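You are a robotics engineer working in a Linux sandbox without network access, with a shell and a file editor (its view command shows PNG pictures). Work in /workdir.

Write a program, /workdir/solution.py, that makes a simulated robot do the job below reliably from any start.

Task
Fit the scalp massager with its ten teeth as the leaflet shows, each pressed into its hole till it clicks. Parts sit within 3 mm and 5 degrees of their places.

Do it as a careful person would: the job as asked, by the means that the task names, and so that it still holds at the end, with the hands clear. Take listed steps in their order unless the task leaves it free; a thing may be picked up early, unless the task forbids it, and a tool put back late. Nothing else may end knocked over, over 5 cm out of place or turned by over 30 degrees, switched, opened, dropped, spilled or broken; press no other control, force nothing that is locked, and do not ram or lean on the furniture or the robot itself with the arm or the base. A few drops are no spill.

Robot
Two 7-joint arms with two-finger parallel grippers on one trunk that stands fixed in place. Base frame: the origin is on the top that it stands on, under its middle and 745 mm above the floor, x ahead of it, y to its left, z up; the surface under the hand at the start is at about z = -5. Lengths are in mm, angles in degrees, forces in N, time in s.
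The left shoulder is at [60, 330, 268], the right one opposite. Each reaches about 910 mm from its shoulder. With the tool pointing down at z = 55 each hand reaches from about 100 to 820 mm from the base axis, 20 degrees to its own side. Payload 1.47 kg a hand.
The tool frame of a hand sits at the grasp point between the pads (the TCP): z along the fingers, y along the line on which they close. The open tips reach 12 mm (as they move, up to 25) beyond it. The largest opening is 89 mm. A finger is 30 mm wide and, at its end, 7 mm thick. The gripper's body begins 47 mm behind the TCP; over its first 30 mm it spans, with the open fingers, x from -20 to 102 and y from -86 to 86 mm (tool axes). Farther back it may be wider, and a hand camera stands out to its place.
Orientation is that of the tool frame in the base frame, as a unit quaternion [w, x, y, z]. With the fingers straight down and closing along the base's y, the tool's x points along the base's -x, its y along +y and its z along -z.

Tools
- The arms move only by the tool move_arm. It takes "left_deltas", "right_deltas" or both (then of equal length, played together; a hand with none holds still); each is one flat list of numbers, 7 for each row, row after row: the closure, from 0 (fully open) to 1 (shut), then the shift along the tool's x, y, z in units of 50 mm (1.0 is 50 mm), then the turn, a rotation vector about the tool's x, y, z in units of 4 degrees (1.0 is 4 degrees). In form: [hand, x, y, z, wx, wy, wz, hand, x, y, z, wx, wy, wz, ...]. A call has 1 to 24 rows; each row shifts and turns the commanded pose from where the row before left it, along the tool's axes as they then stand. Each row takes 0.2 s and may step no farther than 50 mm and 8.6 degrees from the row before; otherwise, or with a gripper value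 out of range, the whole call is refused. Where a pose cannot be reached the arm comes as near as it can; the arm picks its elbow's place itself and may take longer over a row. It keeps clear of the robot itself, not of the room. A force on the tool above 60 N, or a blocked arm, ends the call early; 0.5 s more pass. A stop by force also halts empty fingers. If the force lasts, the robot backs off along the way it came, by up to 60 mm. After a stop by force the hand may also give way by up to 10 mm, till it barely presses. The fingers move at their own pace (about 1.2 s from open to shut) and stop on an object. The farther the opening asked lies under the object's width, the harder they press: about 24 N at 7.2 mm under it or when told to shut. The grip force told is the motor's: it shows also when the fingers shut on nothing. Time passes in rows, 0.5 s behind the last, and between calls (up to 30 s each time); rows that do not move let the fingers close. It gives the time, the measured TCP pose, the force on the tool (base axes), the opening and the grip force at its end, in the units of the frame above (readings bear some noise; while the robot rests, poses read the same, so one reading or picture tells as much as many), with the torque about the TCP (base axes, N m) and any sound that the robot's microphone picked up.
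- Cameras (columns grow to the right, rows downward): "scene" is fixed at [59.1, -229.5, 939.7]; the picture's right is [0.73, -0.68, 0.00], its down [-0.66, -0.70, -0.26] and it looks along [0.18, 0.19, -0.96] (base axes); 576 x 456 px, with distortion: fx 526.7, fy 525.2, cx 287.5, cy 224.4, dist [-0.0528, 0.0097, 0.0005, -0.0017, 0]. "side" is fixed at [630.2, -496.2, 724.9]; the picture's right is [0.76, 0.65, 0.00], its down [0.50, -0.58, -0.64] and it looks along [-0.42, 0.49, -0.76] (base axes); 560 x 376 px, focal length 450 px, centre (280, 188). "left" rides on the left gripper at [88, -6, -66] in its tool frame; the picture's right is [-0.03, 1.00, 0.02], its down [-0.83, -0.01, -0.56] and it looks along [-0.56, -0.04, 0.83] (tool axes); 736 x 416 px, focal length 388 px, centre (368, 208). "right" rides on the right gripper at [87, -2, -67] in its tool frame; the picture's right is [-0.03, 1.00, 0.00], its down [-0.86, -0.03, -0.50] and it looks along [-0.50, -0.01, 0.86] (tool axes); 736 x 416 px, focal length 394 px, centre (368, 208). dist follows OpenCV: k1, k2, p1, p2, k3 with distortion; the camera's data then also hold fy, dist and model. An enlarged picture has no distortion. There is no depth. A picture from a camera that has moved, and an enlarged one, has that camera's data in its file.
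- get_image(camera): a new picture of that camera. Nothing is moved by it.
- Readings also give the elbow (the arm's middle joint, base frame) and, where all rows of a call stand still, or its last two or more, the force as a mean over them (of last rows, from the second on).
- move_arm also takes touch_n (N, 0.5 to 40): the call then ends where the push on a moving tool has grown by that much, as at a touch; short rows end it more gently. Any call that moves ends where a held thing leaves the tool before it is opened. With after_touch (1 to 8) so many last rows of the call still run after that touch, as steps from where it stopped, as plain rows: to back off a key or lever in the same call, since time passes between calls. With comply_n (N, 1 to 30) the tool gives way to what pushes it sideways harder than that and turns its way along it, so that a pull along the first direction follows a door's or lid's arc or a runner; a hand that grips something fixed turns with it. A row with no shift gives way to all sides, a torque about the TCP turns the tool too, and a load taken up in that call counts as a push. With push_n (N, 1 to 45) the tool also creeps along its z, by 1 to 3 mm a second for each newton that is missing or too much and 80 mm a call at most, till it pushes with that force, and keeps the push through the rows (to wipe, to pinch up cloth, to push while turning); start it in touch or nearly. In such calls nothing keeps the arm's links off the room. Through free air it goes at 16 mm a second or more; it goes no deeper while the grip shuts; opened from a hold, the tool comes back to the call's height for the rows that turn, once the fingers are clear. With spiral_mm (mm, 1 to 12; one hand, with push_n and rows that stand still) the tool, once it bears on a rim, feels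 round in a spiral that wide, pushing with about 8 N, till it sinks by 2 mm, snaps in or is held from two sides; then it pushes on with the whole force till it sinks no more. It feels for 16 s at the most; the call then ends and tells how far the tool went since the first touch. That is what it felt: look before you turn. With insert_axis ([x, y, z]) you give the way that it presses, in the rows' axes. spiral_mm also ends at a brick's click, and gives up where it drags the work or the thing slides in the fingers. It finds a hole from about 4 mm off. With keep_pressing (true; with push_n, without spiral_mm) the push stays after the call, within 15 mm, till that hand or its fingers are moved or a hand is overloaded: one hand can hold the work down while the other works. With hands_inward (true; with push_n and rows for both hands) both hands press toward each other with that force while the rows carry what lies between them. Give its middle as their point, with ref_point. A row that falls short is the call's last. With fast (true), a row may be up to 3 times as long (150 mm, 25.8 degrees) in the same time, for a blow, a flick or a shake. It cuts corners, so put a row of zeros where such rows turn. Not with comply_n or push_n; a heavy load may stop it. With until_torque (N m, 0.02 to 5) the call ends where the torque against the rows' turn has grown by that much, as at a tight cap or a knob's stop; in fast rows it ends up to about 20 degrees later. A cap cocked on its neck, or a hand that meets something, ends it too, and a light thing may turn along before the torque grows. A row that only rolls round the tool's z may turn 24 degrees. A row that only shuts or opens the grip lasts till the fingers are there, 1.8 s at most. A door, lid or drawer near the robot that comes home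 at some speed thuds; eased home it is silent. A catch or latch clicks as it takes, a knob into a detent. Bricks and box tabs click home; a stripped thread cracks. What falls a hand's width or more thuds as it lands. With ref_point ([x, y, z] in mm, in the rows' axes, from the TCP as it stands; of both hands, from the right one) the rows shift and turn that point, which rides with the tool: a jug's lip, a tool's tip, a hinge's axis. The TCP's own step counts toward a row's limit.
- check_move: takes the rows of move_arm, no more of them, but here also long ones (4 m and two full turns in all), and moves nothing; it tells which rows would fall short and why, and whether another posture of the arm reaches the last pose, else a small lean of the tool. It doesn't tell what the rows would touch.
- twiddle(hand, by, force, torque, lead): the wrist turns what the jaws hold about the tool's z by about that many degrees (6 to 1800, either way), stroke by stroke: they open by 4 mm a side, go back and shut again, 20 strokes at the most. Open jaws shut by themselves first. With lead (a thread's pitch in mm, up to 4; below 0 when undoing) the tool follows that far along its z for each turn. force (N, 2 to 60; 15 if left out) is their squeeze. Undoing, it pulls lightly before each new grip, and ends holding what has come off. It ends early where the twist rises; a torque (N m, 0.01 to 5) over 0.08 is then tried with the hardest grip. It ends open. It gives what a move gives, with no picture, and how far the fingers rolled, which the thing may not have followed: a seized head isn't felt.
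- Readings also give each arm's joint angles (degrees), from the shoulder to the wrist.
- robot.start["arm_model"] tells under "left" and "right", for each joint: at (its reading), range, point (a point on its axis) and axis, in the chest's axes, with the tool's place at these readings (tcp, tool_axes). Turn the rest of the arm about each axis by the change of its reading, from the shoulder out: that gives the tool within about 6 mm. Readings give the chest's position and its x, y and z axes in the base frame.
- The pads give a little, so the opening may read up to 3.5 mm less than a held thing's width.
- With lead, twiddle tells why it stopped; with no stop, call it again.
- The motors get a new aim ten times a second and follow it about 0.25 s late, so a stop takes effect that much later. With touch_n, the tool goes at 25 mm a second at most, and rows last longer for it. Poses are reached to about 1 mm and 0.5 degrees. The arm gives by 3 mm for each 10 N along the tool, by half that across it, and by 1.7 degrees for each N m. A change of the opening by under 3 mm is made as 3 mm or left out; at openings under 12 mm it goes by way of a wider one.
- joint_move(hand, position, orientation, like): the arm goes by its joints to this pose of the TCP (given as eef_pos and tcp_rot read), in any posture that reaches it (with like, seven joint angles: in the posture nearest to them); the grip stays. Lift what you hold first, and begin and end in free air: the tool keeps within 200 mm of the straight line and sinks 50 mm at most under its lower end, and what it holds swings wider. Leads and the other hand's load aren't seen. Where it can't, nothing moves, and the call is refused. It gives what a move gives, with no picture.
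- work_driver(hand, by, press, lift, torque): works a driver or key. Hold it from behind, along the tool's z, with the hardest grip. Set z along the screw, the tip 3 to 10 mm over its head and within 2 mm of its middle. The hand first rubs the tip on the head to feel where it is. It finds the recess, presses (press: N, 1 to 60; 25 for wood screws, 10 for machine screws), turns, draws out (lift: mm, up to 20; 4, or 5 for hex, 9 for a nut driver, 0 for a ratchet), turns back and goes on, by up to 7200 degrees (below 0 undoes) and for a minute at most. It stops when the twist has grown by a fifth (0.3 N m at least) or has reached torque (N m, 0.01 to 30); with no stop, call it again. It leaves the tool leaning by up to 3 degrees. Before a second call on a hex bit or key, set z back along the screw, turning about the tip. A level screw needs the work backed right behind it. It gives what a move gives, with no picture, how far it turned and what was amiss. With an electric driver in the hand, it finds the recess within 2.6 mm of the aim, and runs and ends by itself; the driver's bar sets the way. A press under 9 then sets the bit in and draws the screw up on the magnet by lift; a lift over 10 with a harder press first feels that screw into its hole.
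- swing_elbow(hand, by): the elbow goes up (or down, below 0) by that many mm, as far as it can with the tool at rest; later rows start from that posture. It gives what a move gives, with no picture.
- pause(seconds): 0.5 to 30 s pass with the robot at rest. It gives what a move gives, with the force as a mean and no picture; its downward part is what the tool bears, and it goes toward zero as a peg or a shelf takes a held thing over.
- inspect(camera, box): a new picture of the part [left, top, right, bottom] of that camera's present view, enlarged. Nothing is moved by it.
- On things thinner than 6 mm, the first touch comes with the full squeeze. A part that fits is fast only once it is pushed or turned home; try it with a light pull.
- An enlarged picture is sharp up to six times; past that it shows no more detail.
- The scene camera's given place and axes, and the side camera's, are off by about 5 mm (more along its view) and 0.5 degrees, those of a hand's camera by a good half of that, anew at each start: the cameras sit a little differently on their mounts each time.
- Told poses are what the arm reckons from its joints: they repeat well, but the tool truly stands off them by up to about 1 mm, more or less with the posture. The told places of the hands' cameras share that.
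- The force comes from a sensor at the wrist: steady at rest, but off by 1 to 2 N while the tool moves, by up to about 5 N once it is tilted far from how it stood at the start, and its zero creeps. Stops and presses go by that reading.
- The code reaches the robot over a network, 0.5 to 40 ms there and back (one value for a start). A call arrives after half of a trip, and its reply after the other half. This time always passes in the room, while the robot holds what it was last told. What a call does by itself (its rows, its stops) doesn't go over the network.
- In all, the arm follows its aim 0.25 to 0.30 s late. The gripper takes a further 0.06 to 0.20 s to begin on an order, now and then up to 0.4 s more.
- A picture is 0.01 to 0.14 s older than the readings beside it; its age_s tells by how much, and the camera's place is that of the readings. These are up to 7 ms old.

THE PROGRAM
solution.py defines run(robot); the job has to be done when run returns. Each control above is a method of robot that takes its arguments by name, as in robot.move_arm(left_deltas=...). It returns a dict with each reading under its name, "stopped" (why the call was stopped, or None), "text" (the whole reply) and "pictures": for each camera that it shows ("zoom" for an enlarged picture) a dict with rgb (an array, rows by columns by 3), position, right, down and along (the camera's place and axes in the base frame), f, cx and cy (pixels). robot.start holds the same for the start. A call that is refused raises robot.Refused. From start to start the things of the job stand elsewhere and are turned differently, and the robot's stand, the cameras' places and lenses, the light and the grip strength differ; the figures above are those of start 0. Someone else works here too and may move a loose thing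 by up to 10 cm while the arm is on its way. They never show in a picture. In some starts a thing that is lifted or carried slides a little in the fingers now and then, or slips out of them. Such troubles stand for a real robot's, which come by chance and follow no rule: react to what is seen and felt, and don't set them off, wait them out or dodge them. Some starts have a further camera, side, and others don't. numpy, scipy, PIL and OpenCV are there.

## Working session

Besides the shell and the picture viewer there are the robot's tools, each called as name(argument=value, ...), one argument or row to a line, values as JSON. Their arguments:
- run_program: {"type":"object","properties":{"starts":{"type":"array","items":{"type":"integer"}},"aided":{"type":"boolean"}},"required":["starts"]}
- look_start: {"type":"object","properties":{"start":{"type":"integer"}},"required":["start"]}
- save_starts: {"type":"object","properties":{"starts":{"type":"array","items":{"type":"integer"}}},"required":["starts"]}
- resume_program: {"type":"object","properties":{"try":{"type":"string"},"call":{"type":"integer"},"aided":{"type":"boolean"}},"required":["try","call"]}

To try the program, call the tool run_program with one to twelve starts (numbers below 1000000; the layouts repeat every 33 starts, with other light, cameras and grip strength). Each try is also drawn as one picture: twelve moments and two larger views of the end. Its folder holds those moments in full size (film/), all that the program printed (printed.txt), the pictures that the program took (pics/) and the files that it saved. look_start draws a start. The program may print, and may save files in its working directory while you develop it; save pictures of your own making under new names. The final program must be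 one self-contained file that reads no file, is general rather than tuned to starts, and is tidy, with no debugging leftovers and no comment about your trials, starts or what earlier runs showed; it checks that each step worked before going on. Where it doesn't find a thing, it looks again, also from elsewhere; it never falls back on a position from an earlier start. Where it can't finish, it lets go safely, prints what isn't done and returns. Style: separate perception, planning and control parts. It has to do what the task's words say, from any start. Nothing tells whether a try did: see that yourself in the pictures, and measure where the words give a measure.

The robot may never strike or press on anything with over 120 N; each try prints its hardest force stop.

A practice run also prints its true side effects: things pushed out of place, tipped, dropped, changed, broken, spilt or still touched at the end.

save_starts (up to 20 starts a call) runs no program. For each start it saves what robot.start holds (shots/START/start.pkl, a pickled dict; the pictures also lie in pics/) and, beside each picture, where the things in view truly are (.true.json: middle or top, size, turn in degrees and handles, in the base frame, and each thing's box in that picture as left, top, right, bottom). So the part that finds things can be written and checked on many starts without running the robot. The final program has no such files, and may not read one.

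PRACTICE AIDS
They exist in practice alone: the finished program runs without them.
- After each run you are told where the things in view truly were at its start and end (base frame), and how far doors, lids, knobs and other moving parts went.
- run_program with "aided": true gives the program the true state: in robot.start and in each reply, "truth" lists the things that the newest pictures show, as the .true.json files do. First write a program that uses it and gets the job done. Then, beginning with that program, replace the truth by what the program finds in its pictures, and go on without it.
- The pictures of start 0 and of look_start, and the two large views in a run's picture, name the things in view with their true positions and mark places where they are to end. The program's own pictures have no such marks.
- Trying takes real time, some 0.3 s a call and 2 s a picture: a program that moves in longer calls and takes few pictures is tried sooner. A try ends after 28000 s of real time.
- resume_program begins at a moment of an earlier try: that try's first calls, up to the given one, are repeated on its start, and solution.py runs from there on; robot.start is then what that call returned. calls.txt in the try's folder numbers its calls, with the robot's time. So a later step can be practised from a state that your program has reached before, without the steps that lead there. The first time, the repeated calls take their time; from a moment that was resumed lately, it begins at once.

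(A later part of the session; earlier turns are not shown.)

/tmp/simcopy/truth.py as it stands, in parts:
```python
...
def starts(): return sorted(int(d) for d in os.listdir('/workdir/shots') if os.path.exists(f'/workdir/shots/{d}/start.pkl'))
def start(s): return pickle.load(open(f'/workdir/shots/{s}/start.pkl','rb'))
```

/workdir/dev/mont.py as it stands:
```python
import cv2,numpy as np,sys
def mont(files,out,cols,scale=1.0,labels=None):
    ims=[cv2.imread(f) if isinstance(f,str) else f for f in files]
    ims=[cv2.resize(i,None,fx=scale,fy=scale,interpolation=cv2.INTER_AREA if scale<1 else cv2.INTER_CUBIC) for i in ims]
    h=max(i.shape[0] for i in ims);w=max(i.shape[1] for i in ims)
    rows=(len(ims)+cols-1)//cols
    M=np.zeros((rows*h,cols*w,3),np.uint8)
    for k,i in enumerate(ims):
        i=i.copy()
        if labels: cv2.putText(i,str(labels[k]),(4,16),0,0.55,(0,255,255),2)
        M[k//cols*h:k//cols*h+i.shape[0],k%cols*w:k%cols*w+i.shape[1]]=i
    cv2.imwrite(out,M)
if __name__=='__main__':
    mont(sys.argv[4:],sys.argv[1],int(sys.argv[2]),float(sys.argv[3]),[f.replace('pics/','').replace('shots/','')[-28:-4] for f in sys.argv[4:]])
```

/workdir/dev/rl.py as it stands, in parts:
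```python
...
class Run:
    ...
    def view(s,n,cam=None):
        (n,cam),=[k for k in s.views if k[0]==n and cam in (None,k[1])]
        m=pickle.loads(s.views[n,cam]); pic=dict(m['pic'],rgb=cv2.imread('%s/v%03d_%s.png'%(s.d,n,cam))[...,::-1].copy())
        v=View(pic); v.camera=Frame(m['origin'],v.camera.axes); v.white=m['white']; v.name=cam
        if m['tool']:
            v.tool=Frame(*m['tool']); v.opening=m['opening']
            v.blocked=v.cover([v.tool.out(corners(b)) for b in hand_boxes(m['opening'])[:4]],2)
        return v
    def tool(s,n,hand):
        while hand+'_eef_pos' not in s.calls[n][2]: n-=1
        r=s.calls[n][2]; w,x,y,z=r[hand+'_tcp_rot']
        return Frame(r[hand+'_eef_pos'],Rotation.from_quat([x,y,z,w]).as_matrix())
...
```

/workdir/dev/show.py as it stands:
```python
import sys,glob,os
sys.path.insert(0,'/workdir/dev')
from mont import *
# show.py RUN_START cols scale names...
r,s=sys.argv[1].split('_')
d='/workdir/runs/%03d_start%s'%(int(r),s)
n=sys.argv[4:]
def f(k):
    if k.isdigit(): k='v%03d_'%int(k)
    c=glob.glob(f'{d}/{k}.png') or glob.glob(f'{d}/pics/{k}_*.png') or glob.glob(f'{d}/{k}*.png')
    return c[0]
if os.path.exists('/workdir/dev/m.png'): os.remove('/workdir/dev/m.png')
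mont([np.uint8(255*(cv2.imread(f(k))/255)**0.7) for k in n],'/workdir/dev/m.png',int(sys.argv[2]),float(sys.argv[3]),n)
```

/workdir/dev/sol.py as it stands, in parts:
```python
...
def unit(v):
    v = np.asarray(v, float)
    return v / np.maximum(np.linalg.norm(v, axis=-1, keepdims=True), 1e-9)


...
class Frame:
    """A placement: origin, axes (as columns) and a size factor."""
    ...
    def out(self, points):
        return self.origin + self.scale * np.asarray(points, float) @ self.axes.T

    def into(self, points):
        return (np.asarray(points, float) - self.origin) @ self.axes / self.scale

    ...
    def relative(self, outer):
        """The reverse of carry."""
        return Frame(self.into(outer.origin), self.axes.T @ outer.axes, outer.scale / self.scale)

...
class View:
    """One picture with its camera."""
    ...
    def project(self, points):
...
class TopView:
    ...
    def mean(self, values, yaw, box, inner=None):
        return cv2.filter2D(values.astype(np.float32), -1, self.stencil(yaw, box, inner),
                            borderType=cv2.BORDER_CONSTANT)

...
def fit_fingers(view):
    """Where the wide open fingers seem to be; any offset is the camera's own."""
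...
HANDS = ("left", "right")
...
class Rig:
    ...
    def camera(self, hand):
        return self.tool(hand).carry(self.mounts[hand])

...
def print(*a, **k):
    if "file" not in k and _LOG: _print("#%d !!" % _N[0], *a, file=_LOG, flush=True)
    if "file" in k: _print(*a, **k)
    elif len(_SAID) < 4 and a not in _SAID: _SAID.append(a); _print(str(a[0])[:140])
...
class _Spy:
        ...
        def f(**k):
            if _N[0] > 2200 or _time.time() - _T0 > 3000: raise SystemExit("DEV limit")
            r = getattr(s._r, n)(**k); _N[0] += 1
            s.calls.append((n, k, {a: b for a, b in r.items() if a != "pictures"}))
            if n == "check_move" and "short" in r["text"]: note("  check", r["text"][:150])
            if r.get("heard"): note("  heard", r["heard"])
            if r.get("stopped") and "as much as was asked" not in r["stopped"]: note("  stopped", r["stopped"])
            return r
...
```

View /workdir/runs/033_start254/film.png

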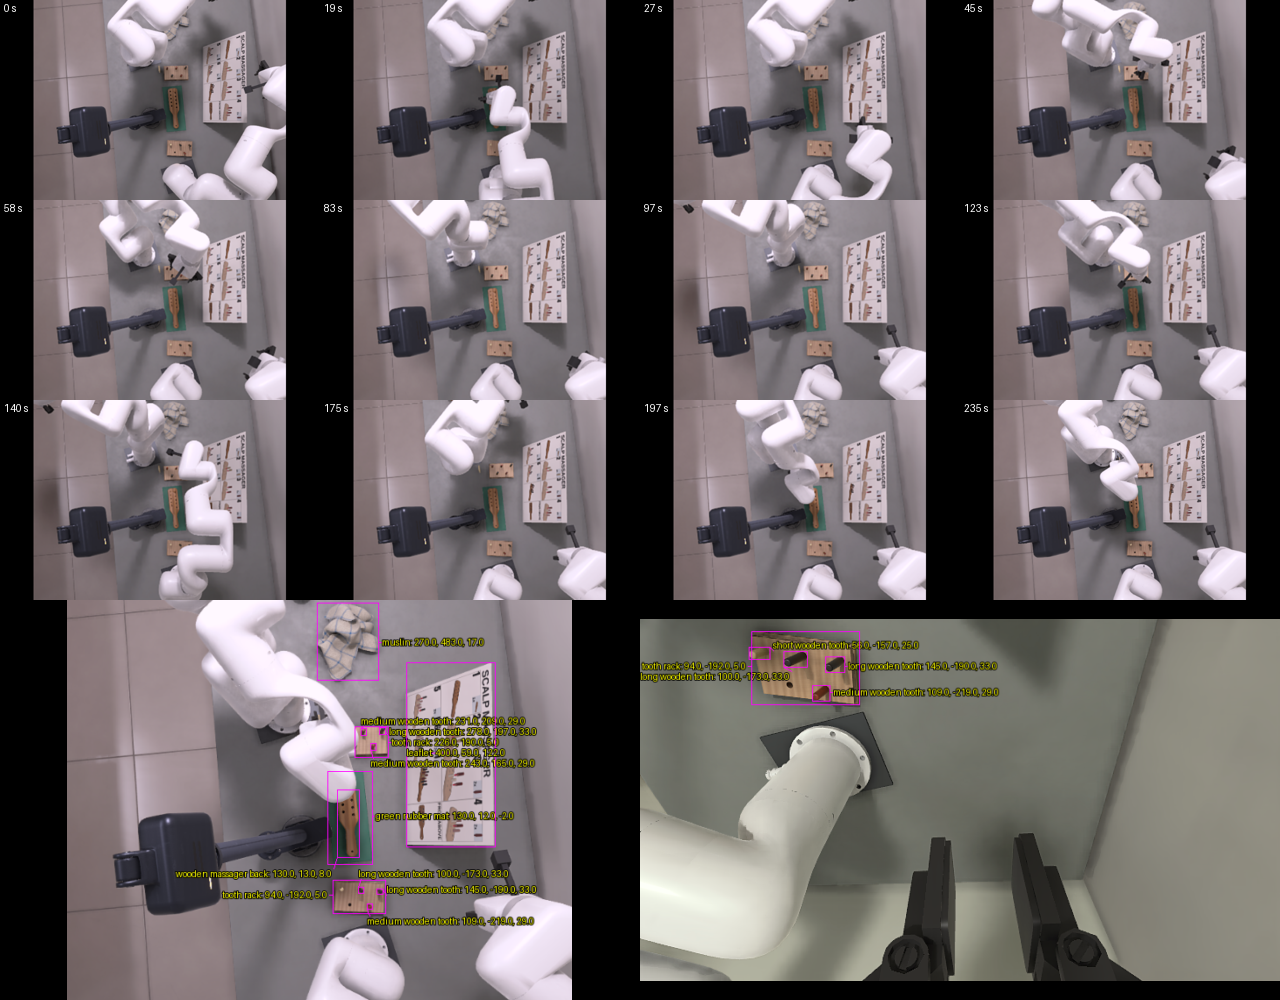

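```bash
cd /workdir; cat src/60_rig.py; grep -n "def locate_camera\|def .*finger" -A42 src/40_measure.py | head -90
```

```text
# ======================================================================
# Control: the arms, grippers and cameras
# ======================================================================

HANDS = ("left", "right")
OTHER_HAND = {"left": "right", "right": "left"}


class Setback(Exception):
    """A step did not work; the job looks again and tries anew."""


class Rig:
    """The robot's controls in terms of poses, with the newest readings."""

    def __init__(self, robot):
        self.robot, self.reading = robot, robot.start
        self.closure = {hand: float(np.clip(1 - self.opening(hand) / FULL_OPENING, 0, 1))
                        for hand in HANDS}
        self.lenses = {name: View(picture) for name, picture in robot.start["pictures"].items()}
        self.mounts = {hand: self.tool(hand).relative(self.lenses[hand].camera) for hand in HANDS}
        self.mount_errors = {hand: [] for hand in HANDS}
        self.whites = {}
        self.clicks = 0

    # ---- readings

    def tool(self, hand):
        w, x, y, z = self.reading[hand + "_tcp_rot"]
        return Frame(self.reading[hand + "_eef_pos"], Rotation.from_quat([x, y, z, w]).as_matrix())

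    def camera(self, hand):
        return self.tool(hand).carry(self.mounts[hand])

    def pose(self, hand):
        return pose_of(self.tool(hand))

    def joints(self, hand):
        return np.array(self.reading[hand + "_joint angles"], float)

    def opening(self, hand):
        return float(self.reading[hand + "_grip_width"])

    def force(self, hand):
        return np.array(self.reading[hand + "_contact_force"], float)

    def call(self, control, **arguments):
        """Use one of the robot's controls, counting the clicks that are heard."""
        try:
            reply = getattr(self.robot, control)(**arguments)
        except self.robot.Refused as refusal:
            raise Setback(f"{control} was refused ({refusal})") from refusal
        sound = str(reply.get("heard", ""))
        self.clicks += "snap" in sound or "click" in sound
        return reply

    # ---- cameras

    def view(self, camera, picture, whole):
        """A picture as a view: colour cast and mounting error removed, fingers masked."""
        view = View(picture)
        if camera in HANDS:
            view.tool = view.camera.carry(self.mounts[camera].relative(Frame(np.zeros(3))))
            errors = self.mount_errors[camera]
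            if whole and self.opening(camera) > FULL_OPENING - 0.5:
                fit = fit_fingers(view)
                errors.append((fit.support, view.tool.into(fit.frame.origin)))
                note("fingers", camera, *errors[-1])
            if errors:
                best = max(support for support, _ in errors)
                error = np.median([e for support, e in errors if support > best - 0.1], 0)
                view.camera = Frame(view.camera.origin - view.tool.axes @ error, view.camera.axes)
            fingers = [view.tool.out(corners(box)) for box in hand_boxes(self.opening(camera))[:4]]
            view.blocked = view.cover(fingers, 2)
        if whole:
            self.whites.setdefault(camera, []).append(white_balance(view))
        view.white = np.median(self.whites[camera][-3:], 0)
        return view

    def picture(self, camera):
        reply = self.call("get_image", camera=camera)
        return self.view(camera, reply["pictures"][camera], True)

    def close_up(self, camera, points, margin):
        """An enlarged picture of the points with a margin (mm); None if out of sight."""
        lens = self.lenses[camera]
        if camera in HANDS:
            lens.camera = self.camera(camera)
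        pixels = lens.project(points)
        border = margin * lens.pixels_per_mm(np.mean(points, 0))
        low = np.clip(pixels.min(0) - border, 0, lens.size)
        high = np.clip(pixels.max(0) + border, 0, lens.size)
        if np.any(high - low < 4):
            return None
        size = lens.size * np.clip(np.max((high - low) / lens.size), 1 / 5.5, 1)
        low = np.clip((low + high - size) / 2, 0, lens.size - size)
        reply = self.call("inspect", camera=camera, box=[int(v) for v in (*low, *low + size)])
        return self.view(camera, reply["pictures"]["zoom"], False)

    # ---- moves

    def rows(self, hand, path):
        """Rows that lead along a path whose first pose is the present one."""
        axes = pose_axes(path)
        shifts = (np.diff(path[:, :3], axis=0)[:, None] @ axes[:-1])[:, 0]
        turns = Rotation.from_matrix(np.swapaxes(axes[:-1], 1, 2) @ axes[1:]).as_rotvec(degrees=True)
        return np.c_[np.full(len(shifts), self.closure[hand]), shifts / 50, turns / 4]

    def still(self, hand, count=1):
        return np.tile([self.closure[hand], 0, 0, 0, 0, 0, 0], (count, 1))

    def play(self, hand, rows, **options):
        """Run rows; gives the reason if they were stopped."""
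        for first in range(0, len(rows), 24):
            deltas = {hand + "_deltas": [float(v) for v in rows[first:first + 24].ravel()]}
            self.reading = self.call("move_arm", **deltas, **options)
            if self.reading["stopped"]:
                return self.reading["stopped"]
        return None

    def in_reach(self, hand, path):
        spacing = 1.0
        while len(thinned(path, 60 * spacing, 20 * spacing)) > 25:
            spacing *= 1.25
        rows = self.rows(hand, thinned(path, 60 * spacing, 20 * spacing))
        reply = self.call("check_move", **{hand + "_deltas": [float(v) for v in rows.ravel()]})
        return "fall short" not in reply["text"]

    def follow(self, hand, path, gently=False):
        """Travel through free air; gently goes slowly enough to stop at a touch."""
        path = thinned(path, 10, 2) if gently else thinned(path, 42, 8.2)
        stopped = self.play(hand, np.vstack([self.rows(hand, path), self.still(hand)]),
                            **({"touch_n": 8.0} if gently else {}))
        if stopped:
            self.reading = self.call("pause", seconds=0.8)      # fingers that lost their load shut
            raise Setback(f"the {hand} arm was stopped on its way ({stopped})")
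        if np.linalg.norm(self.tool(hand).origin - path[-1, :3]) > (5 if gently else 12):
            raise Setback(f"the {hand} arm fell short of its goal")

    def raise_elbow(self, hand, by):
        self.reading = self.call("swing_elbow", hand=hand, by=float(max(by, 0) + 10))

    def take_posture(self, hand, joints):
        """Change the arm's posture; the tool ends where it is now."""
        self.reading = self.call("joint_move", hand=hand, like=[float(v) for v in joints],
                                 position=[float(v) for v in self.reading[hand + "_eef_pos"]],
                                 orientation=[float(v) for v in self.reading[hand + "_tcp_rot"]])

    def shift(self, hand, by, spacing=10.0, **options):
        """Shift the commanded pose, also under load; gives the reason of a stop."""
        start = self.pose(hand)
        path = line_of_poses(start, start + np.r_[by, 0, 0, 0], spacing, 4)
        return self.play(hand, self.rows(hand, path), **options)

    def lower(self, hand, goal, force, spacing=1.0):
        """Line up over a point and sink gently to it; True if something is met before."""
        start = self.pose(hand)
        way = start[2] - goal[2]
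        if way <= 0:
            return False
        over = start + np.r_[0.7 * (goal[:2] - start[:2]), -min(way, 0.5), 0, 0, 0]
        down = line_of_poses(over, raised(over, goal[2] - over[2]), max(spacing, way / 22.5), 4)
        return bool(self.play(hand, self.rows(hand, np.vstack([start, down])), touch_n=force))

    def feel_down(self, hand, goal, expected, force, spacing=1.0):
        """Like lower, but a touch above the expected height counts only if it repeats."""
        for attempt in range(4):
            before = self.pose(hand)
            if not self.lower(hand, goal, force, spacing):
                return False
            *place, height = self.pose(hand)[:3]
            note("felt", height - expected, self.force(hand))
            if height < expected or (attempt > 0 and height > before[2] - 0.7):
                break
            goal, force = np.r_[place, goal[2]], max(force, 4.0)
        return True

    def set_opening(self, hand, opening):
        closure = float(np.clip(1 - opening / FULL_OPENING, 0, 1))
        if abs(closure - self.closure[hand]) > 0.005:
            self.closure[hand] = closure
            self.play(hand, self.still(hand))


def thinned(path, spacing, turn):
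    """As few of a path's poses as keep its corners and the steps within the limits."""
    moves = np.diff(path, axis=0)
    path = path[np.r_[True, np.linalg.norm(moves, axis=1) > 1e-6]] if len(path) > 2 else path
    moves = np.diff(path, axis=0)
    kept = [0]
    for i in range(1, len(path) - 1):
        ahead = path[i + 1] - path[kept[-1]]
        if (np.linalg.norm(ahead[:3]) > spacing or abs(ahead[3]) + np.linalg.norm(ahead[4:]) > turn
                or unit(moves[i - 1]) @ unit(moves[i]) < 0.8):
            kept.append(i)
    return path[kept + [len(path) - 1]]


10:def fit_fingers(view):
11-    """Where the wide open fingers seem to be; any offset is the camera's own."""
12-    edges = np.array([((-14.3, 44.4, -2), (-14.3, 44.4, 8)), ((-11, 44.4, 10.95), (10, 44.4, 10.95)),
13-                      ((15, 47.2, 11), (15, 50.6, 11)), ((15.95, 51.4, 9), (15.95, 51.4, -4))])
14-    edges = np.vstack([edges, edges[:, ::-1] * [1, -1, 1]])
15-    points = np.vstack([np.linspace(a, b, 10) for a, b in edges])
16-    tangents = np.repeat(unit(edges[:, 1] - edges[:, 0]), 10, 0)
17-    contour = Contour(view, points, tangents, DARKER, np.zeros_like(view.blocked))
18-    return fit_outline(lambda frame: [contour], view.tool, freedoms(3 * np.eye(3)))
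19-
20-
21-def hidden(view, teeth):
22-    """Mask of what the hand and these teeth hide."""
23-    mask = view.blocked
24-    for tooth in teeth:
25-        mask = mask | view.cover(tooth.solids(), min(0.8 * view.pixels_per_mm(tooth.middle), 20))
26-    return mask
27-
28-
29-def fit_holder(views, holder, free, others=(), holes=True, starts=150):
30-    """Fit the massager or a rack by its outline, its empty holes and its teeth."""
31-    empty = [rings([(0, holder.bore)], at) for hole, at in holder.holes.items()
32-             if holes and hole not in holder.filled]
33-    standing = [tooth_solids(kind)[1] + holder.holes[hole] - PEG_LENGTH * UP
34-                for hole, kind in holder.filled.items()]
35-
36-    def outline(frame):
37-        teeth = replace(holder, frame=frame).teeth()
38-        contours = []
39-        for view in views:
40-            mask = hidden(view, teeth + list(others))
41-            contours.append(silhouette(view, frame, holder.body, 3.0, REDDER, mask))
42-            if empty:
43-                contours.append(silhouette(view, frame, empty, 0.7, DARKER, mask))
44-            if standing:
45-                contours.append(silhouette(view, frame, standing, 2.5, ANY_COLOUR,
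46-                                           hidden(view, others)))
47-        return contours
48-
49-    return fit_outline(outline, holder.frame, free, starts)
50-
51-
52-def fit_tooth(view, tooth, free, mask):
```

```bash
cd /workdir/dev; python show.py 33_254 2 0.8 23 29 3 6 11 30; grep -h fingers ../runs/03[0-3]*/log.txt | awk '{print int($4*20)/20}' | sort -n | uniq -c
```

```text
     14 0
      1 0.1
      1 0.35
      3 0.4
      3 0.45
      2 0.5
      3 0.6
      2 0.65
     15 0.7
     40 0.75
     40 0.8
     35 0.85
     60 0.9
     68 0.95
```

View /workdir/dev/m.png

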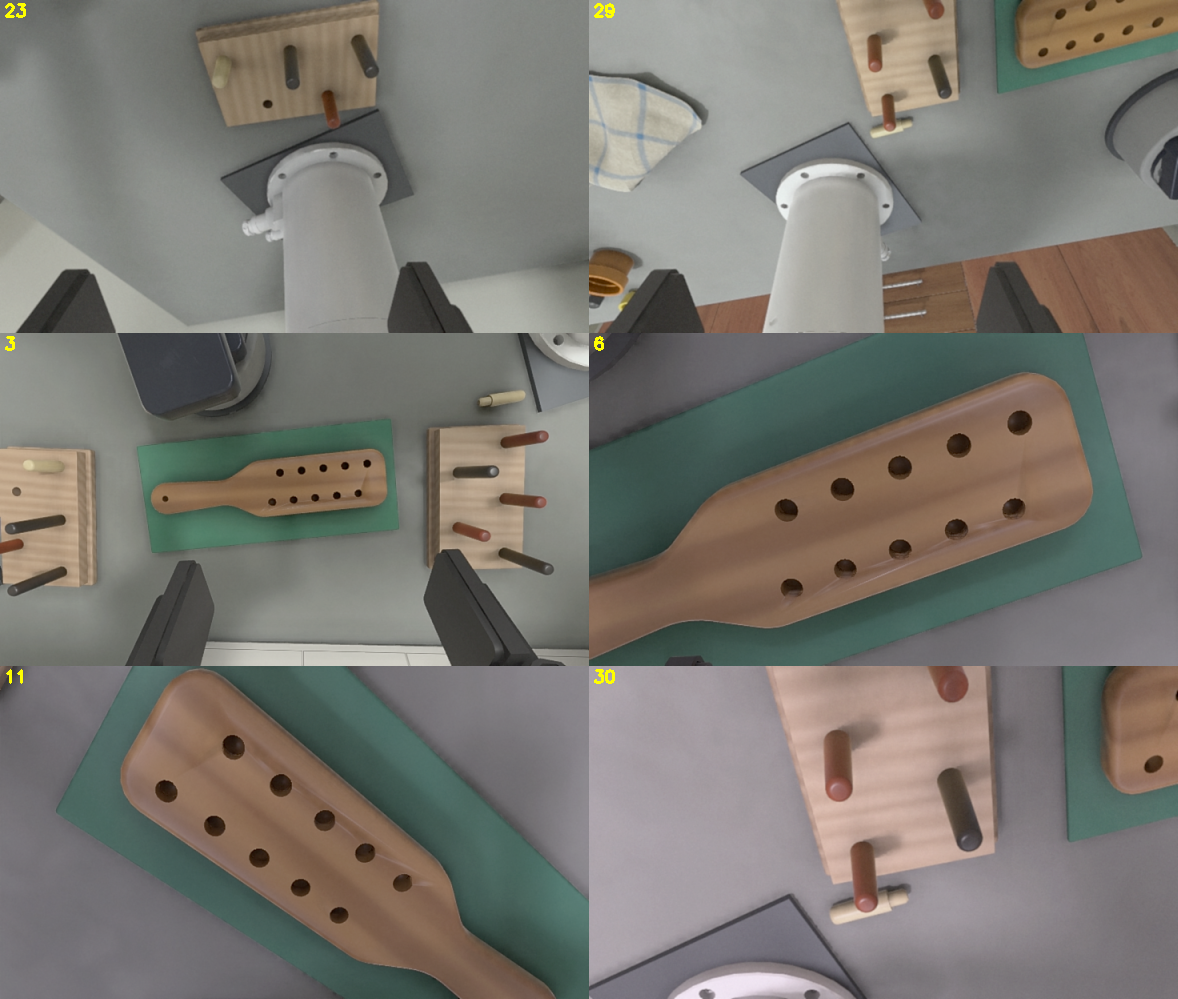

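```bash
cd /workdir; grep fingers runs/03[0-3]*/log.txt | awk '$4<0.66' | cut -c1-110; sed -n 1,9p src/40_measure.py; cat src/20_view.py
```

```text
runs/030_start73/log.txt:#0 fingers right 0.615 [-0.707 -1.03 -1.4]
runs/030_start73/log.txt:#3 fingers right 0.627 [-0.718 -1.03 -1.3]
runs/030_start73/log.txt:#36 fingers right 0.625 [-0.733 -1.04 -1.3]
runs/030_start88/log.txt:#0 fingers left 0.5 [0.426 -0.111 -3.4]
runs/032_start181/log.txt:#0 fingers right 0.135 [-4.8 -4.4 -0.161]
runs/032_start181/log.txt:#3 fingers right 0.371 [-2.8 -1.8 2.7]
runs/032_start88/log.txt:#0 fingers left 0.5 [0.426 -0.111 -3.4]
runs/033_start254/log.txt:#0 fingers left 0.487 [0.176 -0.966 -5.6]
runs/033_start254/log.txt:#23 fingers left 0.449 [0.197 -5.9 -5.3]
runs/033_start254/log.txt:#29 fingers left 0.463 [0.165 -0.994 -5.5]
runs/033_start254/log.txt:#33 fingers left 0.449 [0.124 -6.0 -5.3]
runs/033_start254/log.txt:#43 fingers left 0.465 [0.117 -0.954 -5.5]
runs/033_start254/log.txt:#64 fingers left 0.442 [0.108 -5.9 -5.2]
# ======================================================================
# Perception: measuring things
# ======================================================================

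TOOTH_CONTRAST = {"short": ANY_COLOUR, "medium": REDDER + 0.3 * DARKER, "long": DARKER}
LEVEL = np.eye(3)[:2]
MAST_FOOT = rings([(-10, 64), (70, 64)])


# ======================================================================
# Perception: pictures and outline fitting
# ======================================================================

class View:
    """One picture with its camera."""

    def __init__(self, picture):
        self.rgb = np.asarray(picture["rgb"], np.float32)
        self.size = np.array(self.rgb.shape[1::-1])
        self.camera = Frame(picture["position"], np.column_stack(
            [picture["right"], picture["down"], picture["along"]]))
        self.focal = np.array([picture["f"], picture.get("fy") or picture["f"]], float)
        self.centre = np.array([picture["cx"], picture["cy"]], float) - 0.5
        self.distortion = picture.get("dist")
        self.blocked = np.zeros(self.rgb.shape[:2], np.uint8)
        self.white = np.ones(3)
        self.tool = None

    def project(self, points):
        p = self.camera.into(points)
        depth = np.maximum(p[..., 2], 1.0)
        x, y = p[..., 0] / depth, p[..., 1] / depth
        if self.distortion is not None:
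            k1, k2, p1, p2, k3 = self.distortion
            r = np.minimum(x * x + y * y, 2.0)
            g = 1 + r * (k1 + r * (k2 + r * k3))
            x, y = (x * g + 2 * p1 * x * y + p2 * (r + 2 * x * x),
                    y * g + p1 * (r + 2 * y * y) + 2 * p2 * x * y)
        return np.clip(np.stack([x, y], -1) * self.focal + self.centre, -2e4, 2e4)

    def pixels_per_mm(self, point):
        return self.focal[0] / max(self.camera.into(point)[2], 1.0)

    def cover(self, solids, margin=0):
        """Mask of the pixels that convex solids (point sets) take up."""
        mask = np.zeros_like(self.blocked)
        for solid in solids:
            if self.camera.into(solid)[:, 2].max() > 20:
                hull = cv2.convexHull(np.round(self.project(solid)).astype(np.int32))
                cv2.fillConvexPoly(mask, hull, 1)
                if margin:
                    cv2.polylines(mask, [hull], True, 1, 2 * int(math.ceil(margin)))
        return mask

    def sees(self, pixels, mask=None):
        """Which pixel positions lie in the picture and are not masked."""
        mask = self.blocked if mask is None else mask
        index = np.round(pixels).astype(int)
        inside = np.all((index >= 2) & (index < self.size - 2), -1)
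        index = np.clip(index, 0, self.size - 1)
        return inside & (mask[index[..., 1], index[..., 0]] == 0)

    def sample(self, pixels, blur=0.0):
        """White-balanced colours at a two-dimensional array of pixel positions."""
        rgb = cv2.GaussianBlur(self.rgb, (0, 0), blur) if blur > 0.3 else self.rgb
        colours = cv2.remap(rgb, pixels.astype(np.float32), None, cv2.INTER_LINEAR,
                            borderMode=cv2.BORDER_REPLICATE)
        return colours / self.white.astype(np.float32)


@dataclass
class Contour:
    """Points of a model's outline in one view, in the model's own frame.

    The tangents run clockwise in the picture; contrast is the colour direction
    in which the inside differs from the outside, or zero if that is unknown.
    """
    view: View
    points: np.ndarray
    tangents: np.ndarray
    contrast: np.ndarray
    mask: np.ndarray

    def part(self, chosen):
        return replace(self, points=self.points[chosen], tangents=self.tangents[chosen])


def silhouette(view, frame, solids, spacing, contrast, mask):
    """The outline of a union of convex solids, sampled every spacing mm."""
    hulls = []
    for solid in solids:
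        pixels = view.project(frame.out(solid)).astype(np.float32)
        order = cv2.convexHull(pixels, returnPoints=False).ravel()
        order = np.append(order, order[0])
        hulls.append((solid[order], pixels[order]))
    step = max(spacing * view.pixels_per_mm(frame.origin), 2.0)
    points, tangents = [], []
    for solid, pixels in hulls:
        length = np.append(0, np.cumsum(np.linalg.norm(np.diff(pixels, axis=0), axis=1)))
        at = np.arange(step / 2, length[-1], max(step, length[-1] / 400))
        side = np.searchsorted(length, at) - 1
        share = (at - length[side]) / (length[side + 1] - length[side])
        tangent = solid[side + 1] - solid[side]
        point = solid[side] + share[:, None] * tangent
        seen = view.project(frame.out(point))
        keep = view.sees(seen, mask)
        for _, other in hulls:
            if other is not pixels:
                keep &= np.array([cv2.pointPolygonTest(other, tuple(p), True) < -1.5
                                  for p in seen], bool)
        points.append(point[keep])
        tangents.append(unit(tangent[keep]))
    return Contour(view, np.vstack(points), np.vstack(tangents), contrast, mask)


def edges_across(contour, pixels, normals, reach):
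    """Offsets (px) and strengths (0 to 1) of the clearest edges on each normal."""
    offsets = np.arange(-reach, reach + 1.0)
    line = pixels[:, None] + offsets[None, :, None] * normals[:, None]
    beside = normals[:, None, ::-1] * [1, -1]
    strips = np.array([contour.view.sample(line + k * beside) for k in (-2, -1, 0, 1, 2)])
    colour = ndimage.gaussian_filter1d(strips.mean(0), 1.1, axis=1)
    slope = np.gradient(colour, axis=1)
    slant = ndimage.gaussian_filter1d(strips[3:].mean(0) - strips[:2].mean(0), 1.1, axis=1) / 3
    steep = np.linalg.norm(slope @ EDGE_COLOURS, axis=-1)
    clear = (steep - 0.7 * np.linalg.norm(slant @ EDGE_COLOURS, axis=-1)) / (colour.mean(-1) + 25)
    clear = np.maximum(clear, 0) ** 2
    strength = clear / (clear + FAINT_EDGE ** 2)
    strength *= np.where(slope @ contour.contrast > 0, 0.25, 1.0)
    strength *= contour.view.sees(line, contour.mask)
    before, here, after = steep[:, :-2], steep[:, 1:-1], steep[:, 2:]
    strength = strength[:, 1:-1] * ((here > before) & (here >= after))
    where = offsets[1:-1] + np.clip(
        0.5 * (after - before) / np.maximum(2 * here - before - after, 1e-6), -1, 1)
    best = np.argsort(-strength, axis=1)[:, :6]
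    return np.take_along_axis(where, best, 1), np.take_along_axis(strength, best, 1)


@dataclass
class Fit:
    frame: Frame
    support: float      # share of the visible outline that lies on a clear edge
    parts: list         # the same for each contour
    count: int          # number of outline points in sight


def fit_outline(outline, guess, free, starts=150):
    """Move a model within its freedoms until its outline lies on picture edges.

    outline(frame) gives the model's contours. The first round tries many
    starting points on a linearised model; the later ones polish the best.
    """
    state = np.zeros(len(free))
    fit = Fit(guess, 0.0, [], 0)
    for spread, tries in ((1.0, starts), (0.2, starts // 5 + 1), (0.0, 1)):
        frame = guess.moved(state @ free)
        nudged = [guess.moved((state + 0.01 * e) @ free) for e in np.eye(len(free))]
        slopes, places, strengths, widths, owner = [], [], [], [], []
        contours = outline(frame)
        for index, c in enumerate(contours):
            if len(c.points) == 0:
                continue
            pixels = c.view.project(frame.out(c.points))
            ahead = c.view.project(frame.out(c.points + 0.05 * c.tangents))
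            normals = unit(ahead - pixels)[:, ::-1] * [1, -1]
            slope = np.stack([np.sum((c.view.project(f.out(c.points)) - pixels) * normals, 1)
                              for f in nudged], 1) / 0.01
            reach = int(min(7 + 2.2 * spread * np.linalg.norm(slope, axis=1).max(), 160))
            place, strength = edges_across(c, pixels, normals, reach)
            slopes.append(slope)
            places.append(place)
            strengths.append(strength)
            widths += [0.7 + 0.08 * c.view.pixels_per_mm(frame.origin)] * len(pixels)
            owner += [index] * len(pixels)
        if len(owner) < 6:
            return Fit(guess, 0.0, [0.0] * len(contours), len(owner))
        slope, place, strength = np.vstack(slopes), np.vstack(places), np.vstack(strengths)
        width, owner = np.array(widths), np.array(owner)
        steps = spread * np.random.default_rng(0).normal(size=(tries, len(free)))
        steps[0] = 0
        loose = spread * np.linalg.norm(slope, axis=1)
        for slack in (0.3, 0.2, 0.12, 0.06, 0.03, 0.0, 0.0, 0.0):
            sigma = width + slack * loose
            miss = (place - (steps @ slope.T)[..., None]) / sigma[:, None]
            match = strength * np.exp(-0.5 * miss ** 2)
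            nearest = match.argmax(-1)
            match = match.max(-1)
            weighted = (0.2 * match / sigma ** 2)[:, None, :] * slope.T
            target = place[np.arange(len(place)), nearest]
            steps = np.linalg.solve(weighted @ slope + np.eye(len(free)),
                                    weighted @ target[..., None] - state[:, None])[..., 0]
        best = np.argmax(match.mean(1) - 0.004 * np.sum((state + steps) ** 2, 1))
        state = state + steps[best]
        parts = [float(match[best][owner == i].mean()) if np.any(owner == i) else 0.0
                 for i in range(len(contours))]
        fit = Fit(guess.moved(state @ free), float(match[best].mean()), parts, len(owner))
    return fit
```

```bash
cd /workdir/dev; cat mont.py; cat truth.py | head -30; cat > t60.py <<'E'
from rl import *
edges = np.array([((-14.3, 44.4, -2), (-14.3, 44.4, 8)), ((-11, 44.4, 10.95), (10, 44.4, 10.95)),
                      ((15, 47.2, 11), (15, 50.6, 11)), ((15.95, 51.4, 9), (15.95, 51.4, -4))])
edges = np.vstack([edges, edges[:, ::-1] * [1, -1, 1]])
ims=[]
for name,n,cam in (('33_254',23,'left'),('33_254',3,'right'),('32_181',3,'right')):
    r=Run(name); v=r.view(n,cam); m=pickle.loads(r.views[n,cam]); v.camera=Frame(m['pic']['position'],v.camera.axes)
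    print(name,cam,v.tool.relative(v.camera).origin, np.round(v.tool.relative(v.camera).axes.T,3).tolist(), v.focal,v.centre,v.size,v.distortion,m['opening'],m['pic'].keys())
    fit=fit_fingers(v); print(fit.support,v.tool.into(fit.frame.origin))
    S=4
    im=cv2.resize(np.uint8(255*(v.rgb[...,::-1]/255)**0.6),None,fx=S,fy=S,interpolation=cv2.INTER_CUBIC)
    for fr,col in ((v.tool,(0,255,0)),(fit.frame,(0,0,255))):
        for e in edges:
            p=(v.project(fr.out(e))+0.5)*S-0.5; cv2.line(im,tuple(np.int32(p[0])),tuple(np.int32(p[1])),col,1)
    for s in (-1,1):
        c=np.int32(v.project(v.tool.out([0,s*46,6]))*S); y=min(c[1]-200,im.shape[0]-400); x=max(c[0]-250,0)
        ims.append(im[y:y+400,x:x+500])
cv2.imwrite('m.png',np.vstack([np.hstack(ims[i:i+2]) for i in (0,2,4)]))
E
python t60.py
```

```text
import cv2,numpy as np,sys
def mont(files,out,cols,scale=1.0,labels=None):
    ims=[cv2.imread(f) if isinstance(f,str) else f for f in files]
    ims=[cv2.resize(i,None,fx=scale,fy=scale,interpolation=cv2.INTER_AREA if scale<1 else cv2.INTER_CUBIC) for i in ims]
    h=max(i.shape[0] for i in ims);w=max(i.shape[1] for i in ims)
    rows=(len(ims)+cols-1)//cols
    M=np.zeros((rows*h,cols*w,3),np.uint8)
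    for k,i in enumerate(ims):
        i=i.copy()
        if labels: cv2.putText(i,str(labels[k]),(4,16),0,0.55,(0,255,255),2)
        M[k//cols*h:k//cols*h+i.shape[0],k%cols*w:k%cols*w+i.shape[1]]=i
    cv2.imwrite(out,M)
if __name__=='__main__':
    mont(sys.argv[4:],sys.argv[1],int(sys.argv[2]),float(sys.argv[3]),[f.replace('pics/','').replace('shots/','')[-28:-4] for f in sys.argv[4:]])
import json,glob,os,pickle,numpy as np
def truth(s):
    seen={}
    for f in glob.glob(f'/workdir/shots/{s}/pics/*.true.json'):
        for t in json.load(open(f))['things']:
            seen[(t['name'],tuple(t.get('centre',t.get('top',[]))))]=t
    return list(seen.values())
def starts(): return sorted(int(d) for d in os.listdir('/workdir/shots') if os.path.exists(f'/workdir/shots/{d}/start.pkl'))
def start(s): return pickle.load(open(f'/workdir/shots/{s}/start.pkl','rb'))
33_254 left [ 89.1   3.5 -66.5] [[0.026, 0.998, -0.057], [-0.876, -0.005, -0.483], [-0.482, 0.062, 0.874]] [404.1 404.1] [367.5 207.5] [736 416] None 88.8 dict_keys(['position', 'right', 'down', 'along', 'f', 'cx', 'cy', 'age_s'])
0.44876345321874805 [ 0.2 -5.9 -5.3]
33_254 right [ 92.1  -4.5 -65.9] [[-0.056, 0.999, -0.001], [-0.821, -0.047, -0.569], [-0.568, -0.03, 0.822]] [357.5 357.5] [367.5 207.5] [736 416] None 88.8 dict_keys(['position', 'right', 'down', 'along', 'f', 'cx', 'cy', 'age_s'])
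0.9554449061404429 [-0.5 -0.3 -1.4]
32_181 right [ 90.2   0.  -64. ] [[-0.11, 0.994, -0.013], [-0.876, -0.103, -0.472], [-0.471, -0.041, 0.881]] [360.6 360.6] [367.5 207.5] [736 416] None 88.8 dict_keys(['position', 'right', 'down', 'along', 'f', 'cx', 'cy', 'age_s'])
0.3700647399234422 [-2.7 -1.8  2.7]
```

View /workdir/dev/m.png

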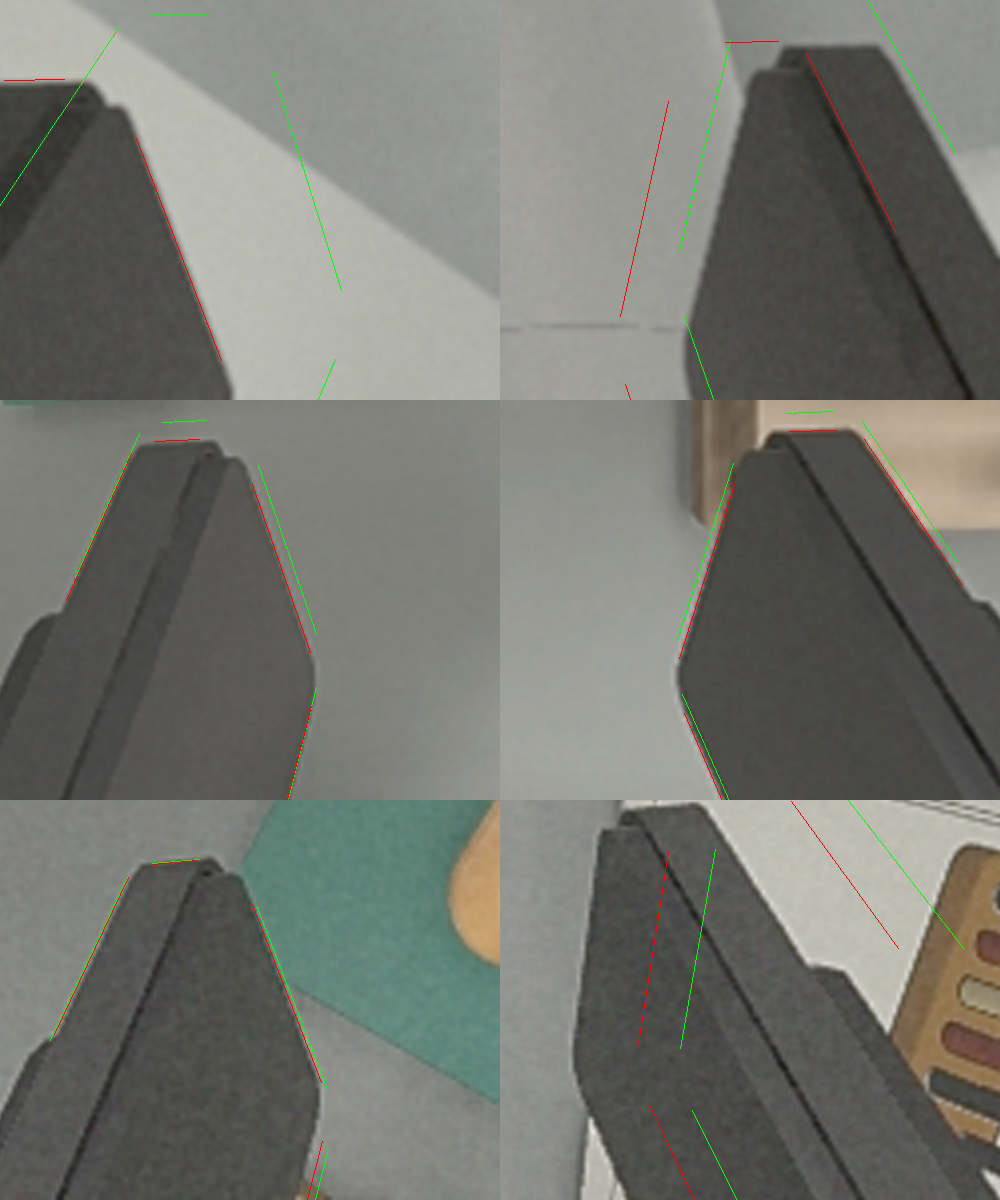

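```bash
cd /workdir/dev; grep -n "def freedoms" -A14 ../src/*.py | cut -d- -f3- ; grep -n "def moved" -A8 ../src/*.py | cut -d- -f3-; cat > t61.py <<'E'
from rl import *
def hv(s,cam):
    st=start(s); v=View(st['pictures'][cam]); w,x,y,z=st[cam+'_tcp_rot']
    v.tool=Frame(st[cam+'_eef_pos'],Rotation.from_quat([x,y,z,w]).as_matrix()); return v
def wide(v):
    t=v.tool; sight=unit(t.out([0,0,5])-v.camera.origin); fits=[]
    for d in (0,-6,6,-12,12):
        v.tool=Frame(t.origin+d*sight,t.axes); fits.append(fit_fingers(v))
    b=max(fits,key=lambda f:f.support); v.tool=b.frame; b2=fit_fingers(v); v.tool=t
    return fits[0],max((b,b2),key=lambda f:f.support)
if __name__=='__main__':
  for name,n,cam in (('33_254',23,'left'),('33_254',29,'left'),('33_254',3,'right'),('32_181',3,'right')):
    r=Run(name); v=r.view(n,cam); m=pickle.loads(r.views[n,cam]); v.camera=Frame(m['pic']['position'],v.camera.axes)
    print(name,cam,[(round(f.support,2),v.tool.into(f.frame.origin)) for f in wide(v)])
  R=[]
  for s in starts():
    for cam in HANDS:
        v=hv(s,cam); a,b=wide(v); R.append(np.r_[s,cam=='left',a.support,v.tool.into(a.frame.origin),b.support,v.tool.into(b.frame.origin),(b.frame.origin-v.tool.origin)@v.camera.axes,v.focal[0]])
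  R=np.array(R); np.save('fing.npy',R); np.set_printoptions(precision=2)
  print(len(R),R[:,10:13].mean(0),R[:,10:13].std(0),np.abs(R[:,10:13]).max(0))
  print(R[(R[:,6]<0.66)|(np.linalg.norm(R[:,3:6]-R[:,7:10],axis=1)>0.7)])
E
time python t61.py
```

```text
../src/05_geometry.py:82:def freedoms(shifts=(), turns=(), growth=0.0):
    """Steps for Frame.moved, each as large as the uncertainty that it stands for."""
    steps = [[*v, 0, 0, 0, 0] for v in shifts] + [[0, 0, 0, *v, 0] for v in turns]
    return np.array(steps + [[0] * 6 + [growth]] * bool(growth), float)


def corners(box):
    return np.array(list(itertools.product(*np.transpose(box))), float)


def box_distance(points, box):
    low, high = np.asarray(box, float)
    beyond = np.maximum(low - points, points - high)
    outside = np.maximum(beyond, 0)
    deepest = np.maximum(np.maximum(beyond[..., 0], beyond[..., 1]), beyond[..., 2])
../src/05_geometry.py:76:    def moved(self, step):
        """Shifted by step[:3], turned by step[3:6] and grown by the share step[6]."""
        return Frame(self.origin + step[:3], rotation(step[3:6]) @ self.axes,
                     self.scale * (1.0 + step[6]))


def freedoms(shifts=(), turns=(), growth=0.0):
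    """Steps for Frame.moved, each as large as the uncertainty that it stands for."""
    steps = [[*v, 0, 0, 0, 0] for v in shifts] + [[0, 0, 0, *v, 0] for v in turns]
33_254 left [(0.45, array([ 0.2, -5.9, -5.3])), (0.72, array([ 3.7, -3.1, -9. ]))]
33_254 left [(0.47, array([ 0.2, -1. , -5.5])), (0.72, array([ 3.7, -3.1, -9. ]))]
33_254 right [(0.96, array([-0.5, -0.3, -1.4])), (0.96, array([-0.5, -0.3, -1.4]))]
32_181 right [(0.37, array([-2.7, -1.8,  2.7])), (0.86, array([-7.6, -4.9,  7.4]))]
158 [-0.61 -0.07 -0.13] [2.05 1.86 3.3 ] [ 6.19  4.95 10.77]
[[ 16.     0.     0.62   0.47   1.23  -1.34   0.62   0.47   1.23  -1.35   1.32   0.26  -1.33 401.1 ]
 [ 18.     1.     0.4    5.95  -3.11  -1.11   0.84   5.94  -3.08  -7.12  -2.66  -1.29  -9.31 383.  ]
 [ 20.     0.     0.55  -0.69  -4.69  -0.3    0.55  -0.72  -4.7   -0.26  -4.71   0.68   0.34 409.6 ]
 [ 25.     0.     0.48  -1.13  -1.83   3.57   0.48  -1.16  -1.84   3.65  -1.97  -0.76   3.68 353.7 ]
 [ 33.     1.     0.49  -3.09  -2.53  -4.19   0.75   0.71  -0.16  -7.79  -0.31   2.99  -7.22 361.3 ]
 [ 36.     1.     0.63   0.43   1.05  -1.07   0.63   0.43   1.05  -1.07   0.99   0.19  -1.19 426.5 ]
 [ 49.     0.     0.64  -0.48  -3.04  -1.5    0.64  -0.48  -3.04  -1.5   -3.15   0.88  -1.01 413.7 ]
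 [ 50.     0.     0.65   0.87  -1.47  -1.17   0.66   0.84  -1.45   0.09  -1.47  -0.7   -0.42 377.7 ]
 [ 61.     1.     0.6   -2.42  -3.18  -1.39   0.61  -2.43  -3.19  -1.39  -3.02   2.96  -0.31 417.  ]
 [ 88.     1.     0.5    0.42  -0.11  -3.35   0.73   3.94   1.91  -7.07   1.96  -0.14  -8.08 392.  ]
 [148.     0.     0.62  -1.51   1.78  -1.32   0.63  -1.53   1.78  -1.29   1.58   2.12  -0.44 422.6 ]
 [150.     0.     0.61   0.92  -1.03   1.07   0.61   0.92  -1.03   1.07  -1.04  -1.29   0.57 386.7 ]
 [154.     1.     0.65  -0.29   1.68   0.65   0.65  -0.29   1.68   0.65   1.69  -0.01   0.68 375.7 ]
 [180.     0.     0.62   2.46  -1.7   -3.94   0.62   2.47  -1.7   -3.98  -1.7   -0.19  -4.68 415.7 ]
 [181.     0.     0.38  -2.61  -1.77   2.51   0.84  -7.5   -4.9    7.28  -4.14   3.63  10.15 360.6 ]]
real	0m18.182s
user	0m17.935s
sys	0m0.158s
```

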